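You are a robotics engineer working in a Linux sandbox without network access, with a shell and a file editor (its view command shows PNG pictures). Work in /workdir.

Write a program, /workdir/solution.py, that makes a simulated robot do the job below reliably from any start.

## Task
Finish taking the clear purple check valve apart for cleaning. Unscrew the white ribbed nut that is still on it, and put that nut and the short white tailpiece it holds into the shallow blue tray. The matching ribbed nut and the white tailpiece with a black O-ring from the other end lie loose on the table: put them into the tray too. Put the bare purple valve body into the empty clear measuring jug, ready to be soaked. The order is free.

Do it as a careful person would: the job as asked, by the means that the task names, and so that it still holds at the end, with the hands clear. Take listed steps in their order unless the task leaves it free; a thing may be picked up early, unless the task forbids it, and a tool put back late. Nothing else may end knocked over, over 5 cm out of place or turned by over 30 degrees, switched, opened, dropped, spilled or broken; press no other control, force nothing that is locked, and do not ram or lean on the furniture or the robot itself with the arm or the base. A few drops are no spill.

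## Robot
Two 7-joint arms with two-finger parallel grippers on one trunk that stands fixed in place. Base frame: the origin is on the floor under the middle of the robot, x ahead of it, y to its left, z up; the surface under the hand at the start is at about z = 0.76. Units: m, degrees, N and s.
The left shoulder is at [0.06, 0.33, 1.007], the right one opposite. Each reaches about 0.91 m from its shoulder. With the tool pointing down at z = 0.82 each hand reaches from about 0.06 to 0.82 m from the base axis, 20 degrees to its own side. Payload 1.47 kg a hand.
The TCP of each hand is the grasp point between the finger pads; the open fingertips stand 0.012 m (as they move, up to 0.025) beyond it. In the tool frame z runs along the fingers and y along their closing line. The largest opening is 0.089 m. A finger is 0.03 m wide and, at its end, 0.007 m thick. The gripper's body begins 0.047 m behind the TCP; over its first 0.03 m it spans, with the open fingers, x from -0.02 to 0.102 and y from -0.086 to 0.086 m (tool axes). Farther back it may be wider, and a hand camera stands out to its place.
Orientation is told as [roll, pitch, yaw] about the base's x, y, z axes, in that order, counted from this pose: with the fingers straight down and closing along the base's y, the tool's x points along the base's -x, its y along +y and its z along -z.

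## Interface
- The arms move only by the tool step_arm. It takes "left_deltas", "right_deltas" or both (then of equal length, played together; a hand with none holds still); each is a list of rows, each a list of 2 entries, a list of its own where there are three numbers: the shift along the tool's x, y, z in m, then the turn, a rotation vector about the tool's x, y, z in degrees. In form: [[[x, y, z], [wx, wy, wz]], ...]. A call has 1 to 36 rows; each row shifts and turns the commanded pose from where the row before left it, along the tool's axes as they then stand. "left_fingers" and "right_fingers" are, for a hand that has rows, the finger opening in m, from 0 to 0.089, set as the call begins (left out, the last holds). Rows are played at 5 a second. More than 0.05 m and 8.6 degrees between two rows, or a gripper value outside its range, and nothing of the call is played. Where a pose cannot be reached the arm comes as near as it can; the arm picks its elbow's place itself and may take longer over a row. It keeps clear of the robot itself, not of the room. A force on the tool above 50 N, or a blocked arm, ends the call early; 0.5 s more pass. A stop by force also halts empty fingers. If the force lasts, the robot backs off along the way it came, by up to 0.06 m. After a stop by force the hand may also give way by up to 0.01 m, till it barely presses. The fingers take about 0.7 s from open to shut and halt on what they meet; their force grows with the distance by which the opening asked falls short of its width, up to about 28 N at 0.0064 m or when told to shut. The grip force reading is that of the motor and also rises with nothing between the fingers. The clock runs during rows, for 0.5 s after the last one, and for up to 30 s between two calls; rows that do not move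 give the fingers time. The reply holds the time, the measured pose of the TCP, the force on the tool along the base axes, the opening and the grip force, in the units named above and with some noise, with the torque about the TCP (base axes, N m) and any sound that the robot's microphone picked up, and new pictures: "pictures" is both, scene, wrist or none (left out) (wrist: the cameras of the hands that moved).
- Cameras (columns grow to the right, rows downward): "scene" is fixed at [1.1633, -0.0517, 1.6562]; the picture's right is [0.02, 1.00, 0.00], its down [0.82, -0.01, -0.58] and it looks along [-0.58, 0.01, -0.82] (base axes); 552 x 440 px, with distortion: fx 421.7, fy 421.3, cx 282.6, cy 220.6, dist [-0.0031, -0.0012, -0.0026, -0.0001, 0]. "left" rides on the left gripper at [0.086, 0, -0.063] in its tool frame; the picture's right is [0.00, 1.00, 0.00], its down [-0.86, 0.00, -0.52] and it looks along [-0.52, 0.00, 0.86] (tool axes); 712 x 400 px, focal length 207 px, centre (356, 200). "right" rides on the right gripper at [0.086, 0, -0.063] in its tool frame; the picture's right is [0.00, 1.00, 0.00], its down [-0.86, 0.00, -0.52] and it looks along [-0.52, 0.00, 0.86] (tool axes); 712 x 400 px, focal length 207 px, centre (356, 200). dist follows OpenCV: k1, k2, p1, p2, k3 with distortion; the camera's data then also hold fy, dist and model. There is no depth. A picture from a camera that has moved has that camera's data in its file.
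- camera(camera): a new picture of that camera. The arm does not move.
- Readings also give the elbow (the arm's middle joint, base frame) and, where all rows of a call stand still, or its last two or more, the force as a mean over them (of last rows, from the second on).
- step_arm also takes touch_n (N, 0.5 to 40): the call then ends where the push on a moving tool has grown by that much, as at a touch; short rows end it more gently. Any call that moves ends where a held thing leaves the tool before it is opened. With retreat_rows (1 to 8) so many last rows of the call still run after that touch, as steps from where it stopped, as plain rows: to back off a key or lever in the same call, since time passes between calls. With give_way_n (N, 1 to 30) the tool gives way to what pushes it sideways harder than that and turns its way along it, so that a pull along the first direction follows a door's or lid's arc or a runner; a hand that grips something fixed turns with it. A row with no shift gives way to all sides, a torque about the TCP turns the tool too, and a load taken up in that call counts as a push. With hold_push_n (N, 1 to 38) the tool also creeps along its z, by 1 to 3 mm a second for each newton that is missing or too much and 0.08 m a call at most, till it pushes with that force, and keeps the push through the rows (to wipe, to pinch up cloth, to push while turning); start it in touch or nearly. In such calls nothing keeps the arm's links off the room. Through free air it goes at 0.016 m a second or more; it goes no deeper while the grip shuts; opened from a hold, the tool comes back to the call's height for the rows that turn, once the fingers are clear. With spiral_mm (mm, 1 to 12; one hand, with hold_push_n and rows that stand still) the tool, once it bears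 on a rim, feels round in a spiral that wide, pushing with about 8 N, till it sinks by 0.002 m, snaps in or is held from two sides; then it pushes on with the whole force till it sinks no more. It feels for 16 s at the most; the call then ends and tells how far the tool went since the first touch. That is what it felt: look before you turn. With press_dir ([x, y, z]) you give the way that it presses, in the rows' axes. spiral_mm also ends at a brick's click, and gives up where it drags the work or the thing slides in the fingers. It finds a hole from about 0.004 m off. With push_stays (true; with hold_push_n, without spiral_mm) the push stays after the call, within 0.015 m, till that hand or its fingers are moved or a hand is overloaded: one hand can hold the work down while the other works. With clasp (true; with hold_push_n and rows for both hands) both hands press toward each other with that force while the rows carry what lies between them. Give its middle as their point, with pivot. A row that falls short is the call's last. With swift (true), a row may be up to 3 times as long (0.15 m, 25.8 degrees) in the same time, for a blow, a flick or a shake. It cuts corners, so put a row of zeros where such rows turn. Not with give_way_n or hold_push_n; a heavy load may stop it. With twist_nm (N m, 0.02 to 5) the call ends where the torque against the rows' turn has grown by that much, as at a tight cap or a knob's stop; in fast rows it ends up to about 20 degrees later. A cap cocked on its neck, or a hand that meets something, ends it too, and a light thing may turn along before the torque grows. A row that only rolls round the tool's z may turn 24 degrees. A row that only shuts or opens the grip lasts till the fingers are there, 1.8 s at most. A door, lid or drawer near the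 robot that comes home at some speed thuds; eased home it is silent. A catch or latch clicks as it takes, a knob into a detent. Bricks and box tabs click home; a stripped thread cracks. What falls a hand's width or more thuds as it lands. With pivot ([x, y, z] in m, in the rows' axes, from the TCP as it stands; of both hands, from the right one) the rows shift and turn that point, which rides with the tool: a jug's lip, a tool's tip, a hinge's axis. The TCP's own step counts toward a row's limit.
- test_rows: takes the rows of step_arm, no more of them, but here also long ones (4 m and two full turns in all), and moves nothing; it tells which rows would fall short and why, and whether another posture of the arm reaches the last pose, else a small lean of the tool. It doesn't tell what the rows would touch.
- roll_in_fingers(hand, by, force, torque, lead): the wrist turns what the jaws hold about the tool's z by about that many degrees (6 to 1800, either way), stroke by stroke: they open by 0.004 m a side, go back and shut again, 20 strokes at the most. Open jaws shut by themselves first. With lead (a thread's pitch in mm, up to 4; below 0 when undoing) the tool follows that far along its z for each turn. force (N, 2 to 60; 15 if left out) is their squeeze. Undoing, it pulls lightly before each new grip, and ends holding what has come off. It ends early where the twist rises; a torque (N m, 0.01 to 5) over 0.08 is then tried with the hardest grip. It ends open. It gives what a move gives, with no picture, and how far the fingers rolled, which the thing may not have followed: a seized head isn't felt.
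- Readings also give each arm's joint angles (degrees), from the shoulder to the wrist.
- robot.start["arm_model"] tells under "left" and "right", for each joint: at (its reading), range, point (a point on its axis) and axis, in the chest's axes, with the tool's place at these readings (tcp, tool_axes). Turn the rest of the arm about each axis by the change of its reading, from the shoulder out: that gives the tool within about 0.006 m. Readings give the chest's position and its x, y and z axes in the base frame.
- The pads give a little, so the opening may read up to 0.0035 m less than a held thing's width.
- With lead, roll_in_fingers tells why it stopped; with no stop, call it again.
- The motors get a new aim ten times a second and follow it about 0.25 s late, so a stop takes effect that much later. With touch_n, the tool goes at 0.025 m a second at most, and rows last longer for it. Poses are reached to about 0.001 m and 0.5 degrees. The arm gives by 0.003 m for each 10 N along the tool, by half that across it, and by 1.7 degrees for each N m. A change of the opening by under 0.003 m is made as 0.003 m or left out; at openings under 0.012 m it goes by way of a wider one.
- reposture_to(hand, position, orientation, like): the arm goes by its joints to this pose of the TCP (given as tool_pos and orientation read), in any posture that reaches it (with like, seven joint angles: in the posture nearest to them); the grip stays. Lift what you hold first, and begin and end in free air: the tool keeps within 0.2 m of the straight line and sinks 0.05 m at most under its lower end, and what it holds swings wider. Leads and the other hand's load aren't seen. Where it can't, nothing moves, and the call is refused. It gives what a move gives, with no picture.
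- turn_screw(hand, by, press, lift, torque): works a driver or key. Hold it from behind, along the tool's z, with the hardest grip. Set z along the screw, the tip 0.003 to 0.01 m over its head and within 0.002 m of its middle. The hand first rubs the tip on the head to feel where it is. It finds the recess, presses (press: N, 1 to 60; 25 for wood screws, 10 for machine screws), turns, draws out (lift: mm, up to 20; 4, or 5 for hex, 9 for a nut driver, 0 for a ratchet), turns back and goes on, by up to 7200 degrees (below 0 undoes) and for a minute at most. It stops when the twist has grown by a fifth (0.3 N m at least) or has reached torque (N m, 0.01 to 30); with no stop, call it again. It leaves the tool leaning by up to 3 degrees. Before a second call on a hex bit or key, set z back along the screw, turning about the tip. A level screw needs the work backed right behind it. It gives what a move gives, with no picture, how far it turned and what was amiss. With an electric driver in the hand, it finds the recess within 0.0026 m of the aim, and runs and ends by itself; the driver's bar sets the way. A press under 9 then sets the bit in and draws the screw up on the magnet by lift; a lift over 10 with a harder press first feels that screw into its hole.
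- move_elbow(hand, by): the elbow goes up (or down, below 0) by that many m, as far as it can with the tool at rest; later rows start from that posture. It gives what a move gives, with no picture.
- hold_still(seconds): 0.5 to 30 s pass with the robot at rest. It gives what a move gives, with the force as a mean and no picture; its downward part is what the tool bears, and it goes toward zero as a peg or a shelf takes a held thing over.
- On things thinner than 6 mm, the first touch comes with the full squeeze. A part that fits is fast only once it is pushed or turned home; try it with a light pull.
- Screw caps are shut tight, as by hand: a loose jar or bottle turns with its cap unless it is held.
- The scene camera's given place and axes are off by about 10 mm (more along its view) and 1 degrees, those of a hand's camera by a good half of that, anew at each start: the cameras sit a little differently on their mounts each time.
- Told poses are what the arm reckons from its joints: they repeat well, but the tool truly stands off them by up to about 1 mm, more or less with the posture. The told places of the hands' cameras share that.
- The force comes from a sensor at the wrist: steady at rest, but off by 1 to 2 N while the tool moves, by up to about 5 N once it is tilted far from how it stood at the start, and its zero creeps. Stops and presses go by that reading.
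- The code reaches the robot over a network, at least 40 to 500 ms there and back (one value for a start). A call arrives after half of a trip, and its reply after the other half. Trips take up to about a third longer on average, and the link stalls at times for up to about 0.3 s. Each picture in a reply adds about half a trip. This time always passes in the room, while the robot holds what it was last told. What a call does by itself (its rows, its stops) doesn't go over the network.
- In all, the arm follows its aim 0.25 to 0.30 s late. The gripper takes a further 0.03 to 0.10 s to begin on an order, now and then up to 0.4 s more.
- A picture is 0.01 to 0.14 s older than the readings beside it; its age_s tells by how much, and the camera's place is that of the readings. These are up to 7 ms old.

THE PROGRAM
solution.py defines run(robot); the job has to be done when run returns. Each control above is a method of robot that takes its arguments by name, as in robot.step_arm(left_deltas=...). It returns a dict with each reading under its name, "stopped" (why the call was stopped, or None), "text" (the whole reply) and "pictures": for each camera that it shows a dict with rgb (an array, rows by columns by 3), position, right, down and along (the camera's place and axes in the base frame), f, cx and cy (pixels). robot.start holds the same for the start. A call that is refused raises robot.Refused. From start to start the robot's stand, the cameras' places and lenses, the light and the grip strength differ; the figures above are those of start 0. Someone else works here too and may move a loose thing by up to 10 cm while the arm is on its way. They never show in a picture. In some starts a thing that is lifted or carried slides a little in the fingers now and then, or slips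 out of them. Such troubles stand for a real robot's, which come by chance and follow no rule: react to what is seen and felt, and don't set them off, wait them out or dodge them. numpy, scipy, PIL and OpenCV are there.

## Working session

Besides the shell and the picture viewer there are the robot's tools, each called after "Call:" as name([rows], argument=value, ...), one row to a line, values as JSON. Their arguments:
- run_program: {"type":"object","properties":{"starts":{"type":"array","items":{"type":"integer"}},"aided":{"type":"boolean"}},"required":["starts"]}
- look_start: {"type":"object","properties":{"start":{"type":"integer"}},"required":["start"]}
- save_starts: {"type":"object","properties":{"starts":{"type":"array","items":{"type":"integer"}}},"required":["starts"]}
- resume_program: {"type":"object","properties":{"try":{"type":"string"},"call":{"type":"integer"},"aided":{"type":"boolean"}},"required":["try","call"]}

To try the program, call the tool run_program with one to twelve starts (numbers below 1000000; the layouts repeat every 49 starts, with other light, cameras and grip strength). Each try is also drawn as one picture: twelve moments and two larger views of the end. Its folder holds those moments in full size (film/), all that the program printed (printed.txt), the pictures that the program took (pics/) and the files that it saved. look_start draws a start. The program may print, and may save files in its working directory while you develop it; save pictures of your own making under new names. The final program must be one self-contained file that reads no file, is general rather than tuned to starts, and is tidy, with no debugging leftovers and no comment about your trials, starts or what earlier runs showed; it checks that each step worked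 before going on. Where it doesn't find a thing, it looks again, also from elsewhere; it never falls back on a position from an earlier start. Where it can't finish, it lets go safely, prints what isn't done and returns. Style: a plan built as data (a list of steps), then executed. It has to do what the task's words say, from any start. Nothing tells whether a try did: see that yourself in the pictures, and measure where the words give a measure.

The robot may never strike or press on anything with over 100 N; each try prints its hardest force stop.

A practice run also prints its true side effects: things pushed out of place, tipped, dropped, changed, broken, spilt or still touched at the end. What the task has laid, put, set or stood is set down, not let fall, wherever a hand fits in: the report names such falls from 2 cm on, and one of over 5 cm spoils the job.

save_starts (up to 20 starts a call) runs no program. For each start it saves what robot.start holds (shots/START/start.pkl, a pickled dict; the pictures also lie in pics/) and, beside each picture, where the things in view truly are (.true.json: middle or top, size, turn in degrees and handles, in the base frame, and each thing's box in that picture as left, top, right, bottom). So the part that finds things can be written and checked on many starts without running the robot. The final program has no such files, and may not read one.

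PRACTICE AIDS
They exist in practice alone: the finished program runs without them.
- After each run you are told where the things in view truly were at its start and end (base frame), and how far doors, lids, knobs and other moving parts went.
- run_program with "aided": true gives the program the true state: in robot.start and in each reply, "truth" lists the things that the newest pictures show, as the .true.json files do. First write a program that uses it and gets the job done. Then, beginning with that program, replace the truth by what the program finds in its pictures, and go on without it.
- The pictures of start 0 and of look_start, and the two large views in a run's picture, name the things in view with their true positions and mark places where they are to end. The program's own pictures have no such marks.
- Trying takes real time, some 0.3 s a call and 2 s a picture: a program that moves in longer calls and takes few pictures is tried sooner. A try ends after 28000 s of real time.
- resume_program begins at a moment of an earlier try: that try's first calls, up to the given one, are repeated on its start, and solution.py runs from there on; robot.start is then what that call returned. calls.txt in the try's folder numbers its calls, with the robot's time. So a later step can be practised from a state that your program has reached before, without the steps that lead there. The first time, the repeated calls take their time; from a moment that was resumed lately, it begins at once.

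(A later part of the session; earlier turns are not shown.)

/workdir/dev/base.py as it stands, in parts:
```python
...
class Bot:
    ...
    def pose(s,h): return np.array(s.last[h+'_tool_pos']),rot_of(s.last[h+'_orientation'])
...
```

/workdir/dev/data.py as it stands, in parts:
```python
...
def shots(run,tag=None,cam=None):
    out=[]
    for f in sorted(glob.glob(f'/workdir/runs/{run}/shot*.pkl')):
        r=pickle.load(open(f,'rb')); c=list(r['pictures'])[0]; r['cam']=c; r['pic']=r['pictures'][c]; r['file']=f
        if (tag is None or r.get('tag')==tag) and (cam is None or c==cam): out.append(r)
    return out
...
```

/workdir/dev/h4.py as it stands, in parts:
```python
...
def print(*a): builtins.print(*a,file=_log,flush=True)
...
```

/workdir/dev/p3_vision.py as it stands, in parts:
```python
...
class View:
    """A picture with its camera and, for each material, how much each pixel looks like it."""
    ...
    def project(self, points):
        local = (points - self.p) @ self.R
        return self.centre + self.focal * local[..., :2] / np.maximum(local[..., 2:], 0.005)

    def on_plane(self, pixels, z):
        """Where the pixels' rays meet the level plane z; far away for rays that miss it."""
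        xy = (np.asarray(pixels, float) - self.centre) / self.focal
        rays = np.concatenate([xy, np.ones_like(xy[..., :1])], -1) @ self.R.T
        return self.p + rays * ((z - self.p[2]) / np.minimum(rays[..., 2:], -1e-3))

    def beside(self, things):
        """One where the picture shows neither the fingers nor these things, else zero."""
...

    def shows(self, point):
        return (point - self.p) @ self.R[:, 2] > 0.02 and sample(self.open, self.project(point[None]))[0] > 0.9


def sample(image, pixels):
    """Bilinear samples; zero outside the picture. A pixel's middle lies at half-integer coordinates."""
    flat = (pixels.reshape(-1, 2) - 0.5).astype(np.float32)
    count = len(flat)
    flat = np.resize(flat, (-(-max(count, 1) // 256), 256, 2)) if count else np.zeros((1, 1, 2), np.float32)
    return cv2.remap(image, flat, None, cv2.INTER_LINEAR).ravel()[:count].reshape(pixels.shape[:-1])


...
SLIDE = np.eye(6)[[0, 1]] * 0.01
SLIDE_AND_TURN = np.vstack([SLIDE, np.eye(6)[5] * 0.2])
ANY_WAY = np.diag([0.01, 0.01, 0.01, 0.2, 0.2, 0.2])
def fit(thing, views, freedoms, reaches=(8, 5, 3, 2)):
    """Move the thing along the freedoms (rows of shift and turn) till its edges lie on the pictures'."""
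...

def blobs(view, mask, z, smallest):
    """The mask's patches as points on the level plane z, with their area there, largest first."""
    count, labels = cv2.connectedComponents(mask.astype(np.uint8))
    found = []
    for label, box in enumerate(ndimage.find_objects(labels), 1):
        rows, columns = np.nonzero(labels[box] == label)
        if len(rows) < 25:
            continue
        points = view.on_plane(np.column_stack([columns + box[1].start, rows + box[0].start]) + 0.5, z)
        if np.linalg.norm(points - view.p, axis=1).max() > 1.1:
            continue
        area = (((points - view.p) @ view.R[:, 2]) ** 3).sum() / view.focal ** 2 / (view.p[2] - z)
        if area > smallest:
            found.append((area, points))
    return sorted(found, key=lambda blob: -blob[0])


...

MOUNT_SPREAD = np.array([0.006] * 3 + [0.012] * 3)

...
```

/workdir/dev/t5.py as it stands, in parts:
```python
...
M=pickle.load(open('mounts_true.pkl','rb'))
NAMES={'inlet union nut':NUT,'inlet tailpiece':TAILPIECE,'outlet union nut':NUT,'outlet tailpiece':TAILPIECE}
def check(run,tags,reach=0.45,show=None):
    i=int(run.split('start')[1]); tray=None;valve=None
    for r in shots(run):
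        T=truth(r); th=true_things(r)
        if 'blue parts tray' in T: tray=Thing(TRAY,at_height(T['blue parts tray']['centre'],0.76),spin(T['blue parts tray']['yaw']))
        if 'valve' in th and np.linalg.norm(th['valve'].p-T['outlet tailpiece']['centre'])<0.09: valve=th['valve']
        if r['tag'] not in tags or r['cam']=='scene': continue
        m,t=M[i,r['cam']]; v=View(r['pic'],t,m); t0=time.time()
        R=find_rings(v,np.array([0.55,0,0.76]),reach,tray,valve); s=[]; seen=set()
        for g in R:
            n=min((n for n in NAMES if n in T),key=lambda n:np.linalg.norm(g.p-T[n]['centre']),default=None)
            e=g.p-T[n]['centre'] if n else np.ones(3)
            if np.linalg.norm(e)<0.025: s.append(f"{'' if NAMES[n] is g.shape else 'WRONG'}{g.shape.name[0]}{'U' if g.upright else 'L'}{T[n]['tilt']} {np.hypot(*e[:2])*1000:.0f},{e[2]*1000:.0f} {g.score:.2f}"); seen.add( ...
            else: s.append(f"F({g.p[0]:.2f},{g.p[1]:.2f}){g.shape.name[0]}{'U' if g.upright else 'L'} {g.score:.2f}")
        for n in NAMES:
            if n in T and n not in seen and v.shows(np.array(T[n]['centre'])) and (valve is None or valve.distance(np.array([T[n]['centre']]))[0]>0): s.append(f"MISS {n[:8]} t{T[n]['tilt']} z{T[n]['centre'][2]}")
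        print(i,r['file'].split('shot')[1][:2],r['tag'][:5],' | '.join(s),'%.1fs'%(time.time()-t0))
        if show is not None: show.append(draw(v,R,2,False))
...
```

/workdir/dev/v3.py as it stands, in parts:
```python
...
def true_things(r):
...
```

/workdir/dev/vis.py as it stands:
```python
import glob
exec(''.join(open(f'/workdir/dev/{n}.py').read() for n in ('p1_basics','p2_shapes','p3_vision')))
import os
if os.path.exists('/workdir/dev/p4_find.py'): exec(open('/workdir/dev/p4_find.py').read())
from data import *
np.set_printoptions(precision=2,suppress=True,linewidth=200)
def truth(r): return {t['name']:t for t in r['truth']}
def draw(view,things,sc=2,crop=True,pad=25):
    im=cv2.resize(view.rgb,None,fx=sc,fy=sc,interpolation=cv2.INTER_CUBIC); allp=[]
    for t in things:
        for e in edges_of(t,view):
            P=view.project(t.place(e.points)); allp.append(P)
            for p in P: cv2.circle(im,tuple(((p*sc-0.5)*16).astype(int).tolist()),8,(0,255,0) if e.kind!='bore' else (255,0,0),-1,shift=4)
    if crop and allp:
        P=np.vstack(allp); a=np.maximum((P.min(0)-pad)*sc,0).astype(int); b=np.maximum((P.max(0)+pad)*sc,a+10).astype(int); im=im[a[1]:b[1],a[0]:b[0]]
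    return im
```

```bash
cd /workdir/dev; cat > p1_basics.py <<'E'
"""Take the check valve apart: both nuts and both tailpieces into the tray, the body into the jug.

Things are found by fitting their outlines to the hand cameras' pictures. The left hand stands the
valve on its bare end and holds it while the right hand unscrews the nut. PLAN lists the steps; the
first one that is not done is always the next, so whatever slips or is moved is taken up again.
"""
from collections import Counter, namedtuple
from functools import partial

import cv2
import numpy as np
from scipy import ndimage
from scipy.spatial.transform import Rotation as Rot

UP = np.array([0.0, 0.0, 1.0])
FLAT = np.array([1.0, 1.0, 0.0])
TABLE_Z = 0.76

Pose = namedtuple('Pose', 'p R')


class Trouble(Exception):
    """A step did not go as it should."""


# ---------------------------------------------------------------- geometry

def unit(v):
    return np.asarray(v, float) / max(np.linalg.norm(v), 1e-12)


def level(degrees):
    """The level unit vector with this heading."""
    return np.array([np.cos(np.radians(degrees)), np.sin(np.radians(degrees)), 0.0])


def heading_of(v):
    return float(np.degrees(np.arctan2(v[1], v[0])))


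def wrapped(degrees):
    return (degrees + 180) % 360 - 180


def turn(rotvec):
    return cv2.Rodrigues(np.asarray(rotvec, float))[0]


def rotvec_of(R):
    return Rot.from_matrix(R).as_rotvec()


def spin(degrees):
    return turn(UP * np.radians(degrees))


def swing(a, b):
    """The smallest rotation vector that takes direction a to direction b."""
    normal = np.cross(a, b)
    if np.linalg.norm(normal) < 1e-9:
        return np.zeros(3) if a @ b > 0 else np.pi * unit(np.cross(a, [1.0, 0.1, 0.0]))
    return unit(normal) * np.arctan2(np.linalg.norm(normal), a @ b)


def angle_between(a, b):
    return float(np.degrees(np.arccos(np.clip(unit(a) @ unit(b), -1, 1))))


def apart(a, b):
    """The level distance of two points."""
    return float(np.hypot(a[0] - b[0], a[1] - b[1]))


def at_height(p, z):
    return np.array([p[0], p[1], z])


def level_grid(centre, reach, cell):
    steps = np.arange(-reach, reach, cell)
    return centre + np.stack([*np.meshgrid(steps, steps), np.zeros((len(steps), len(steps)))], -1)


def tool_axes(heading, tilt=0.0):
    """Tool axes with the camera's side toward heading, the fingers tilted that way from straight down."""
    z = level(heading) * np.sin(np.radians(tilt)) - UP * np.cos(np.radians(tilt))
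    x = level(heading) * np.cos(np.radians(tilt)) + UP * np.sin(np.radians(tilt))
    return np.column_stack([x, np.cross(z, x), z])


def tool_heading(R):
    return wrapped(heading_of(R[:, 1]) + 90)


def moved(pose, shift):
    return Pose(pose.p + shift, pose.R)


def ramp(x, low, high):
    return np.clip((x - low) / (high - low), 0.0, 1.0)
E
cat > p2_shapes.py <<'E'


# ---------------------------------------------------------------- shapes

Section = namedtuple('Section', 'points material')
Bore = namedtuple('Bore', 'z radius facing')


class Shape:
    """Convex sections and the dark round openings in the end faces; radius and half_length tell how it rests."""

    def __init__(self, name, sections, bores=(), radius=0.0, half_length=0.0):
        self.name, self.sections, self.bores = name, sections, bores
        self.radius, self.half_length = radius, half_length
        self.points = np.vstack([section.points for section in sections])
        self.cylinders = np.array([(s.points[:, 2].min(), s.points[:, 2].max(), s.points[:, 0].max()) for s in sections])


def circle(z, radius, count=40):
    a = np.arange(count) * 2 * np.pi / count
    return np.column_stack([radius * np.cos(a), radius * np.sin(a), np.full(count, z)])


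def rounded_box(z, half_x, half_y, corner):
    a = np.radians(np.concatenate([np.linspace(0, 90, 6) + 90 * k for k in range(4)]))
    sx, sy = np.repeat([1, -1, -1, 1], 6), np.repeat([1, 1, -1, -1], 6)
    return np.column_stack([sx * (half_x - corner) + corner * np.cos(a),
                            sy * (half_y - corner) + corner * np.sin(a), np.full(24, z)])


def turned(material, *profile, shift=0.0):
    """A convex solid of revolution about z, from (z, radius) pairs in millimetres."""
    return Section(np.vstack([circle(shift + z / 1000, r / 1000) for z, r in profile]), material)


def nut_sections(shift=0.0):
    return [turned('white', (-14.5, 30.3), (12, 30.3), (14.5, 28), shift=shift)]


def tailpiece_sections(shift=0.0):
    return [turned('white', (-16, 24.4), (-10, 24.4), shift=shift),
            turned('white', (-10, 20.8), (16, 20.8), shift=shift)]


NUT_SEAT, TAILPIECE_SEAT, THREAD_PITCH = 0.061, 0.080, 0.003
TRAY_FLOOR, TRAY_RIM, TRAY_INSIDE = 0.004, 0.020, np.array([0.0815, 0.0565])
JUG_FLOOR, JUG_RIM = 0.003, 0.145

NUT = Shape('nut', nut_sections(), [Bore(0.0145, 0.0218, 1), Bore(-0.0145, 0.0245, -1)], 0.0305, 0.0145)
TAILPIECE = Shape('tailpiece', tailpiece_sections(),
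                  [Bore(0.016, 0.0167, 1), Bore(-0.016, 0.0138, -1), Bore(-0.016, 0.0222, -1)], 0.0245, 0.016)
BODY = Shape('valve body', [turned('purple', (-35, 28.5), (-33, 30), (33, 30), (35, 28.5)),
                            turned('purple', (-45, 21), (45, 21)),
                            turned('purple', (45, 25.7), (61, 25.7), (63.5, 24.5)),
                            turned('purple', (-45, 25.7), (-61, 25.7), (-63.5, 24.5))], [], 0.0305, 0.0635)
CAPPED_BODY = Shape('valve body with tailpiece', BODY.sections + tailpiece_sections(TAILPIECE_SEAT),
                    [Bore(0.096, 0.0167, 1)], 0.0305, 0.0635)
VALVE = Shape('valve', CAPPED_BODY.sections + nut_sections(NUT_SEAT), CAPPED_BODY.bores, 0.0305, 0.0635)
TRAY = Shape('tray', [Section(np.vstack([rounded_box(0.0, 0.0825, 0.0578, 0.009),
                                         rounded_box(TRAY_RIM, 0.085, 0.060, 0.012)]), 'blue')])
JUG = Shape('jug', [turned('clear', (0, 47), (145, 58))])
JUG_WITH_SPOUT = Shape('jug', [turned('clear', (0, 80), (145, 80))])
SIGN = Shape('sign', [turned('red', (0, 45), (95, 45))])


class Thing:
    """A shape at a place. Its z is the axis of round things; a nut's lip and a pipe's end point along it."""

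    def __init__(self, shape, p, R, score=0.0):
        self.shape, self.p, self.R, self.score = shape, np.array(p, float), R, score

    @classmethod
    def along(cls, shape, p, axis=UP):
        return cls(shape, p, turn(swing(UP, unit(axis))))

    @property
    def axis(self):
        return self.R[:, 2]

    @property
    def top_end(self):
        """The axis, toward the end that is, or is to be, uppermost."""
        return self.axis if self.shape is VALVE or self.axis[2] >= 0 else -self.axis

    @property
    def tilt(self):
        return angle_between(self.top_end, UP)

    @property
    def upright(self):
        return self.tilt < 25

    def place(self, points):
        return points @ self.R.T + self.p

    def points(self):
        return self.place(self.shape.points)

    def shifted(self, step):
        """The thing moved by step[:3] and turned about its own origin by step[3:], in base axes."""
        return Thing(self.shape, self.p + step[:3], turn(step[3:]) @ self.R, self.score)

    def distance(self, points):
        """How far the points are from the thing, its sections taken as cylinders; below zero inside."""
        local = (points - self.p) @ self.R
        if self.shape is TRAY:
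            across = np.abs((np.abs(local[..., :2]) - TRAY_INSIDE - 0.002).max(-1, keepdims=True)) - 0.002
            along = local[..., 2:] - TRAY_RIM
        else:
            low, high, radius = self.shape.cylinders.T
            across = np.linalg.norm(local[..., :2], axis=-1, keepdims=True) - radius
            along = np.maximum(low - local[..., 2:], local[..., 2:] - high)
        outside = np.hypot(np.maximum(across, 0), np.maximum(along, 0))
        return (outside + np.minimum(np.maximum(across, along), 0)).min(-1)
E
cat > p4_find.py <<'E'


# ---------------------------------------------------------------- finding things

def in_tray(tray, p):
    return bool((np.abs((p - tray.p) @ tray.R)[:2] < TRAY_INSIDE).all())


def reaches_for(view, p, *lengths):
    """Search ranges in pixels for these lengths at p."""
    return [max(length * view.focal / np.linalg.norm(p - view.p), 2.0) for length in lengths]


def peaks(view, likeness, centre, reach, inner, outer, least):
    """Places within reach, level with centre, round which a band between two radii shows the likeness; best first."""
    cell = 0.003
    grid = level_grid(centre, reach + outer, cell)
    span = np.arange(-int(outer / cell), int(outer / cell) + 1) * cell
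    radii = np.hypot(*np.meshgrid(span, span))
    band = ((radii >= inner) & (radii <= outer)).astype(np.float32)
    share = cv2.GaussianBlur(cv2.filter2D(view.at(likeness, grid), -1, band / band.sum()), (0, 0), 1.0)
    tops = (share == ndimage.maximum_filter(share, 7)) & (share > least)
    return [p for p in grid[tops][np.argsort(-share[tops])] if apart(p, centre) < reach]


def best_of(things):
    return max((thing for thing in things if thing is not None), key=lambda thing: thing.score, default=None)


def sure(thing, least):
    return thing if thing is not None and thing.score > least else None


def best_fit(guesses, view, freedoms, reaches):
    """The guess that fits best; only the more promising ones are fitted to the end."""
    rough = sorted((fit(guess, [view], freedoms, reaches[:2]) for guess in guesses), key=lambda thing: -thing.score)
    return best_of(fit(guess, [view], freedoms, reaches[1:]) for guess in rough[:3])


def refit(thing, view):
    """The thing where the view shows it, if it has moved little and rests as it did."""
    freedoms = SLIDE if thing.tilt < 3 else SLIDE_AND_TURN
    return fit(thing, [view], freedoms, reaches_for(view, thing.p, 0.008, 0.005, 0.003, 0.002))


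def with_lean(thing, view):
    """The thing as it is, or leaning on something if that fits clearly better."""
    reaches = reaches_for(view, thing.p, 0.005, 0.004, 0.003, 0.002, 0.002)
    raised = [thing.shifted(np.r_[unit(view.p - thing.p) * 0.008, level(heading) * 0.3]) for heading in range(0, 360, 90)]
    leaning = best_fit([thing] + raised, view, ANY_WAY, reaches)
    rests = abs(leaning.points()[:, 2].min() - TABLE_Z - 0.008) < 0.014
    better = leaning.score > thing.score + 0.06 and angle_between(leaning.axis, thing.axis) > 5
    return leaning if rests and better else thing


def find_tray(view):
    """The tray, its length and place guessed from the box round each blue patch."""
    count, labels = cv2.connectedComponents(cv2.dilate((view.maps['blue'] > 0.6).astype(np.uint8), np.ones((3, 3))))
    sizes = np.bincount(labels.ravel())
    guesses = []
    for label in 1 + np.argsort(-sizes[1:])[:4]:
        points = view.on_plane(np.argwhere(labels == label)[:, ::-1] + 0.5, TABLE_Z + 0.012)
        if sizes[label] > 150 and np.linalg.norm(points - view.p, axis=1).max() < 1.1:
            centre, _, angle = cv2.minAreaRect((points[:, :2] * 1000).astype(np.float32))
            guesses += [Thing(TRAY, at_height(np.array(centre) / 1000, TABLE_Z), spin(angle + more)) for more in (0, 90)]
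    return sure(best_of(fit(guess, [view], SLIDE_AND_TURN, (14, 8, 5, 3, 2)) for guess in guesses), 0.45)


def ring_at(view, p, floor):
    """The nut or tailpiece that best explains the picture at p, upright or on its side."""
    reaches = reaches_for(view, p, 0.01, 0.005, 0.003, 0.002)
    ring = best_fit([Thing.along(shape, at_height(p, floor + shape.half_length), UP * sign)
                     for shape in (NUT, TAILPIECE) for sign in (1, -1)], view, SLIDE, reaches)
    if ring.score > 0.8:
        return ring
    lying = best_fit([Thing.along(shape, at_height(p, floor + height), level(heading) - UP * dip)
                      for shape, height, dip in ((NUT, 0.0315, 0.0), (TAILPIECE, 0.023, 0.13))
                      for heading in range(0, 360, 45)], view, SLIDE_AND_TURN, reaches)
    lying.score *= ramp(view.at(view.maps['white'], lying.place(lying.shape.points * 0.6)).mean(), 0.2, 0.7)
    return lying if lying.score > ring.score + 0.05 else ring


def find_rings(view, centre, reach, tray, known):
    """The nuts and tailpieces within reach of centre, other than the known things; best first."""
    white = view.maps['white'] * view.beside(known)
    found = [ring_at(view, p, TABLE_Z + TRAY_FLOOR * in_tray(tray, p))
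             for p in peaks(view, white, at_height(centre, TABLE_Z + 0.028), reach, 0.012, 0.03, 0.12)[:16]]
    rings = []
    for ring in sorted(found, key=lambda thing: -thing.score):
        if ring.score > 0.58 and all(other.distance(ring.p) > 0.008 for other in known + rings):
            rings.append(ring)
    return rings


def find_valve(view, shapes, centre, reach):
    found = []
    for p in peaks(view, view.maps['purple'] * view.open, at_height(centre, TABLE_Z + 0.035), reach, 0, 0.05, 0.04)[:2]:
        reaches = reaches_for(view, p, 0.025, 0.012, 0.006, 0.003, 0.002)
        for shape in shapes:
            standing = [Thing.along(shape, at_height(view.on_plane(view.project(p), TABLE_Z + z), TABLE_Z + shape.half_length))
                        for z in (0.05, 0.08, 0.11)]
            found.append(best_fit(standing, view, SLIDE, reaches))
            if shape is not CAPPED_BODY:
                lying = [Thing.along(shape, at_height(p, TABLE_Z + 0.031), level(heading)) for heading in range(0, 360, 30)]
                found.append(best_fit(lying, view, SLIDE_AND_TURN, reaches))
    return sure(best_of(found), 0.45)


def find_jug(view, centre, reach):
    """The jug; its tint is strongest where its far side shows, so guesses also lie nearer to the camera."""
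    places = peaks(view, view.maps['clear'] * view.open, at_height(centre, TABLE_Z + 0.03), reach, 0, 0.045, 0.25)[:10]
    guesses = [Thing.along(JUG, at_height(p, TABLE_Z) + unit((view.p - p) * FLAT) * nearer)
               for p in places for nearer in (0.0, 0.03, 0.06, 0.09)]
    return sure(best_fit(guesses, view, SLIDE, reaches_for(view, places[0], 0.025, 0.012, 0.008, 0.005)), 0.3) if places else None


def find_signs(view, centre, reach):
    """Red things that stand about, to be kept clear of."""
    places = peaks(view, view.maps['red'], at_height(centre, TABLE_Z + 0.045), reach, 0, 0.045, 0.2)
    return [Thing.along(SIGN, at_height(p, TABLE_Z)) for p in places]
E
python3 - <<'E'
s=open('p3_vision.py').read()
a=s.index("def blobs("); b=s.index("MOUNT_SPREAD =")
s=s[:a]+s[b:]
a=s.index("    def shows(self"); b=s.index("def sample(")
s=s[:a]+'''    def at(self, image, points):
        """The image's values where the points show; zero outside the picture."""
        return sample(image, self.project(points)) * ((points - self.p) @ self.R[:, 2] > 0.01)

    def shows(self, point):
        return self.at(self.open, point[None])[0] > 0.9


'''+s[b:]
s=s.replace("""    flat = np.resize(flat, (-(-max(count, 1) // 256), 256, 2)) if count else np.zeros((1, 1, 2), np.float32)
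    return cv2.remap(image, flat, None, cv2.INTER_LINEAR).ravel()[:count].reshape(pixels.shape[:-1])""","""    block = np.resize(flat.clip(-9999, 9999), (count // 256 + 1, 256, 2))
    return cv2.remap(image, block, None, cv2.INTER_LINEAR).ravel()[:count].reshape(pixels.shape[:-1])""")
open('p3_vision.py','w').write(s)
s=open('t5.py').read()
s=s.replace("reach,tray,valve)","reach,tray,[valve] if valve else [])")
s=s.replace("        for g in R:\n","        if r['tag']=='dropped': R=[with_lean(g,v) for g in R]\n        for g in R:\n").replace("{'U' if g.upright else 'L'}{T[n]['tilt']}","{g.tilt:.0f}/{T[n]['tilt']}")
open('t5.py','w').write(s)
E
python3 - <<'E'
from t5 import *
for i in(6,7,8,9,10,11,13,14): check(f'010_start{i}',('dropped',))
M=pickle.load(open('mounts_true.pkl','rb'))
for i in(6,7,8,9,10,11,13,14):
    r=shots(f'010_start{i}','valve dropped')[0]; m,t=M[i,'left']; v=View(r['pic'],t,m); th=true_things(r)
    if 'valve' not in th: continue
    f=find_valve(v,[VALVE],th['valve'].p+0.03,0.3); g=with_lean(f,v); print(i,[(((k.p-th['valve'].p)*1000).round(),round(angle_between(k.axis,th['valve'].axis)),round(k.score,2)) for k in(f,g)],[s.p for s in find_signs(v,f.p,0.5)])
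E
```

```text
6 16 dropp n0/180 1,0 1.00 | t0/0 2,0 0.78 0.5s
6 17 dropp n0/180 1,0 0.76 0.1s
6 22 dropp n0/180 1,0 1.00 | MISS inlet ta t0 z0.78 0.2s
6 23 dropp n0/180 0,0 0.86 | MISS inlet ta t0 z0.78 0.2s
7 16 dropp t0/0 1,0 0.88 | n90/90 1,-1 0.86 0.2s
7 17 dropp t0/0 0,0 0.88 | n90/90 1,-1 0.64 0.4s
7 22 dropp F(0.47,-0.04)tU 0.78 0.4s
7 23 dropp F(0.47,-0.04)tU 0.95 0.3s
8 16 dropp n0/0 1,0 1.00 | t0/0 1,0 0.82 0.2s
8 17 dropp n0/0 0,0 0.78 0.4s
8 22 dropp t83/82 1,0 0.86 | n0/0 1,0 0.74 0.4s
8 23 dropp n0/0 1,0 0.80 | t83/82 1,0 0.78 0.3s
9 16 dropp t0/0 0,0 0.84 | n14/161 1,1 0.93 0.4s
9 17 dropp t0/0 0,0 0.81 | n16/161 1,-3 0.95 0.3s
9 22 dropp t0/0 1,0 1.00 | n17/161 3,0 0.99 0.5s
9 23 dropp t0/0 1,0 0.84 | n14/161 1,-2 0.89 0.7s
10 16 dropp n90/90 0,-1 0.95 | t0/0 0,0 0.89 0.2s
10 17 dropp t0/0 0,0 0.83 | n90/90 1,-1 0.80 0.2s
10 22 dropp t25/156 1,0 0.99 | n90/90 0,-1 0.77 0.2s
10 23 dropp n90/90 1,-1 0.86 | t83/156 2,-2 0.81 0.2s
11 16 dropp n0/180 0,0 0.99 | t0/0 1,0 0.78 0.6s
11 17 dropp n0/180 2,0 0.79 0.2s
11 22 dropp t83/82 2,0 0.84 | n0/180 1,0 0.78 0.2s
11 23 dropp n0/180 2,0 0.69 | MISS inlet ta t82 z0.783 0.5s
13 16 dropp n0/180 0,0 0.98 | t0/0 1,0 0.81 0.4s
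13 17 dropp n0/180 1,0 0.84 | MISS inlet ta t0 z0.776 0.2s
13 22 dropp t0/180 1,0 1.00 | n0/180 1,0 0.67 0.2s
13 23 dropp t0/180 2,0 0.91 | n0/180 1,0 0.67 0.3s
14 16 dropp n0/0 1,0 1.00 | t0/0 1,0 0.80 0.5s
14 17 dropp n0/0 0,0 0.82 0.2s
14 22 dropp n0/0 0,0 0.80 | MISS inlet ta t58 z0.794 0.2s
14 23 dropp n0/0 1,0 0.73 | MISS inlet ta t58 z0.794 0.5s
6 [(array([-0., -1., -5.]), 4, 0.56), (array([-0., -1., -5.]), 4, 0.56)] [array([ 0.8 , -0.12,  0.76])]
8 [(array([0., 1., 0.]), 1, 0.69), (array([0., 1., 0.]), 1, 0.69)] [array([ 0.76, -0.09,  0.76])]
9 [(array([-2., -1.,  1.]), 1, 0.82), (array([-2., -1.,  1.]), 1, 0.82)] []
10 [(array([-1., -1., -3.]), 5, 0.77), (array([-1., -1., -3.]), 5, 0.77)] []
11 [(array([ -5.,   2., -17.]), 12, 0.56), (array([-0., -0., -0.]), 2, 0.78)] [array([ 0.79, -0.12,  0.76])]
13 [(array([-0., -1.,  1.]), 1, 0.81), (array([-0., -1.,  1.]), 1, 0.81)] []
14 [(array([-1., -1., -5.]), 9, 0.64), (array([-1., -1., -5.]), 9, 0.64)] []
```

```bash
cd /workdir/dev && cat p1_basics.py p2_shapes.py
```

```text
"""Take the check valve apart: both nuts and both tailpieces into the tray, the body into the jug.

Things are found by fitting their outlines to the hand cameras' pictures. The left hand stands the
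valve on its bare end and holds it while the right hand unscrews the nut. PLAN lists the steps; the
first one that is not done is always the next, so whatever slips or is moved is taken up again.
"""
from collections import Counter, namedtuple
from functools import partial

import cv2
import numpy as np
from scipy import ndimage
from scipy.spatial.transform import Rotation as Rot

UP = np.array([0.0, 0.0, 1.0])
FLAT = np.array([1.0, 1.0, 0.0])
TABLE_Z = 0.76

Pose = namedtuple('Pose', 'p R')


class Trouble(Exception):
    """A step did not go as it should."""


# ---------------------------------------------------------------- geometry

def unit(v):
    return np.asarray(v, float) / max(np.linalg.norm(v), 1e-12)


def level(degrees):
    """The level unit vector with this heading."""
    return np.array([np.cos(np.radians(degrees)), np.sin(np.radians(degrees)), 0.0])


def heading_of(v):
    return float(np.degrees(np.arctan2(v[1], v[0])))


def wrapped(degrees):
    return (degrees + 180) % 360 - 180


def turn(rotvec):
    return cv2.Rodrigues(np.asarray(rotvec, float))[0]


def rotvec_of(R):
    return Rot.from_matrix(R).as_rotvec()


def spin(degrees):
    return turn(UP * np.radians(degrees))


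def swing(a, b):
    """The smallest rotation vector that takes direction a to direction b."""
    normal = np.cross(a, b)
    if np.linalg.norm(normal) < 1e-9:
        return np.zeros(3) if a @ b > 0 else np.pi * unit(np.cross(a, [1.0, 0.1, 0.0]))
    return unit(normal) * np.arctan2(np.linalg.norm(normal), a @ b)


def angle_between(a, b):
    return float(np.degrees(np.arccos(np.clip(unit(a) @ unit(b), -1, 1))))


def apart(a, b):
    """The level distance of two points."""
    return float(np.hypot(a[0] - b[0], a[1] - b[1]))


def at_height(p, z):
    return np.array([p[0], p[1], z])


def level_grid(centre, reach, cell):
    steps = np.arange(-reach, reach, cell)
    return centre + np.stack([*np.meshgrid(steps, steps), np.zeros((len(steps), len(steps)))], -1)


def tool_axes(heading, tilt=0.0):
    """Tool axes with the camera's side toward heading, the fingers tilted that way from straight down."""
    z = level(heading) * np.sin(np.radians(tilt)) - UP * np.cos(np.radians(tilt))
    x = level(heading) * np.cos(np.radians(tilt)) + UP * np.sin(np.radians(tilt))
    return np.column_stack([x, np.cross(z, x), z])


def tool_heading(R):
    return wrapped(heading_of(R[:, 1]) + 90)


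def moved(pose, shift):
    return Pose(pose.p + shift, pose.R)


def ramp(x, low, high):
    return np.clip((x - low) / (high - low), 0.0, 1.0)


# ---------------------------------------------------------------- shapes

Section = namedtuple('Section', 'points material')
Bore = namedtuple('Bore', 'z radius facing')


class Shape:
    """Convex sections and the dark round openings in the end faces; radius and half_length tell how it rests."""

    def __init__(self, name, sections, bores=(), radius=0.0, half_length=0.0):
        self.name, self.sections, self.bores = name, sections, bores
        self.radius, self.half_length = radius, half_length
        self.points = np.vstack([section.points for section in sections])
        self.cylinders = np.array([(s.points[:, 2].min(), s.points[:, 2].max(), s.points[:, 0].max()) for s in sections])


def circle(z, radius, count=40):
    a = np.arange(count) * 2 * np.pi / count
    return np.column_stack([radius * np.cos(a), radius * np.sin(a), np.full(count, z)])


def rounded_box(z, half_x, half_y, corner):
    a = np.radians(np.concatenate([np.linspace(0, 90, 6) + 90 * k for k in range(4)]))
    sx, sy = np.repeat([1, -1, -1, 1], 6), np.repeat([1, 1, -1, -1], 6)
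    return np.column_stack([sx * (half_x - corner) + corner * np.cos(a),
                            sy * (half_y - corner) + corner * np.sin(a), np.full(24, z)])


def turned(material, *profile, shift=0.0):
    """A convex solid of revolution about z, from (z, radius) pairs in millimetres."""
    return Section(np.vstack([circle(shift + z / 1000, r / 1000) for z, r in profile]), material)


def nut_sections(shift=0.0):
    return [turned('white', (-14.5, 30.3), (12, 30.3), (14.5, 28), shift=shift)]


def tailpiece_sections(shift=0.0):
    return [turned('white', (-16, 24.4), (-10, 24.4), shift=shift),
            turned('white', (-10, 20.8), (16, 20.8), shift=shift)]


NUT_SEAT, TAILPIECE_SEAT, THREAD_PITCH = 0.061, 0.080, 0.003
TRAY_FLOOR, TRAY_RIM, TRAY_INSIDE = 0.004, 0.020, np.array([0.0815, 0.0565])
JUG_FLOOR, JUG_RIM = 0.003, 0.145

NUT = Shape('nut', nut_sections(), [Bore(0.0145, 0.0218, 1), Bore(-0.0145, 0.0245, -1)], 0.0305, 0.0145)
TAILPIECE = Shape('tailpiece', tailpiece_sections(),
                  [Bore(0.016, 0.0167, 1), Bore(-0.016, 0.0138, -1), Bore(-0.016, 0.0222, -1)], 0.0245, 0.016)
BODY = Shape('valve body', [turned('purple', (-35, 28.5), (-33, 30), (33, 30), (35, 28.5)),
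                            turned('purple', (-45, 21), (45, 21)),
                            turned('purple', (45, 25.7), (61, 25.7), (63.5, 24.5)),
                            turned('purple', (-45, 25.7), (-61, 25.7), (-63.5, 24.5))], [], 0.0305, 0.0635)
CAPPED_BODY = Shape('valve body with tailpiece', BODY.sections + tailpiece_sections(TAILPIECE_SEAT),
                    [Bore(0.096, 0.0167, 1)], 0.0305, 0.0635)
VALVE = Shape('valve', CAPPED_BODY.sections + nut_sections(NUT_SEAT), CAPPED_BODY.bores, 0.0305, 0.0635)
TRAY = Shape('tray', [Section(np.vstack([rounded_box(0.0, 0.0825, 0.0578, 0.009),
                                         rounded_box(TRAY_RIM, 0.085, 0.060, 0.012)]), 'blue')])
JUG = Shape('jug', [turned('clear', (0, 47), (145, 58))])
JUG_WITH_SPOUT = Shape('jug', [turned('clear', (0, 80), (145, 80))])
SIGN = Shape('sign', [turned('red', (0, 45), (95, 45))])


class Thing:
    """A shape at a place. Its z is the axis of round things; a nut's lip and a pipe's end point along it."""

    def __init__(self, shape, p, R, score=0.0):
        self.shape, self.p, self.R, self.score = shape, np.array(p, float), R, score

    @classmethod
    def along(cls, shape, p, axis=UP):
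        return cls(shape, p, turn(swing(UP, unit(axis))))

    @property
    def axis(self):
        return self.R[:, 2]

    @property
    def top_end(self):
        """The axis, toward the end that is, or is to be, uppermost."""
        return self.axis if self.shape is VALVE or self.axis[2] >= 0 else -self.axis

    @property
    def tilt(self):
        return angle_between(self.top_end, UP)

    @property
    def upright(self):
        return self.tilt < 25

    def place(self, points):
        return points @ self.R.T + self.p

    def points(self):
        return self.place(self.shape.points)

    def shifted(self, step):
        """The thing moved by step[:3] and turned about its own origin by step[3:], in base axes."""
        return Thing(self.shape, self.p + step[:3], turn(step[3:]) @ self.R, self.score)

    def distance(self, points):
        """How far the points are from the thing, its sections taken as cylinders; below zero inside."""
        local = (points - self.p) @ self.R
        if self.shape is TRAY:
            across = np.abs((np.abs(local[..., :2]) - TRAY_INSIDE - 0.002).max(-1, keepdims=True)) - 0.002
            along = local[..., 2:] - TRAY_RIM
        else:
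            low, high, radius = self.shape.cylinders.T
            across = np.linalg.norm(local[..., :2], axis=-1, keepdims=True) - radius
            along = np.maximum(low - local[..., 2:], local[..., 2:] - high)
        outside = np.hypot(np.maximum(across, 0), np.maximum(along, 0))
        return (outside + np.minimum(np.maximum(across, along), 0)).min(-1)
```

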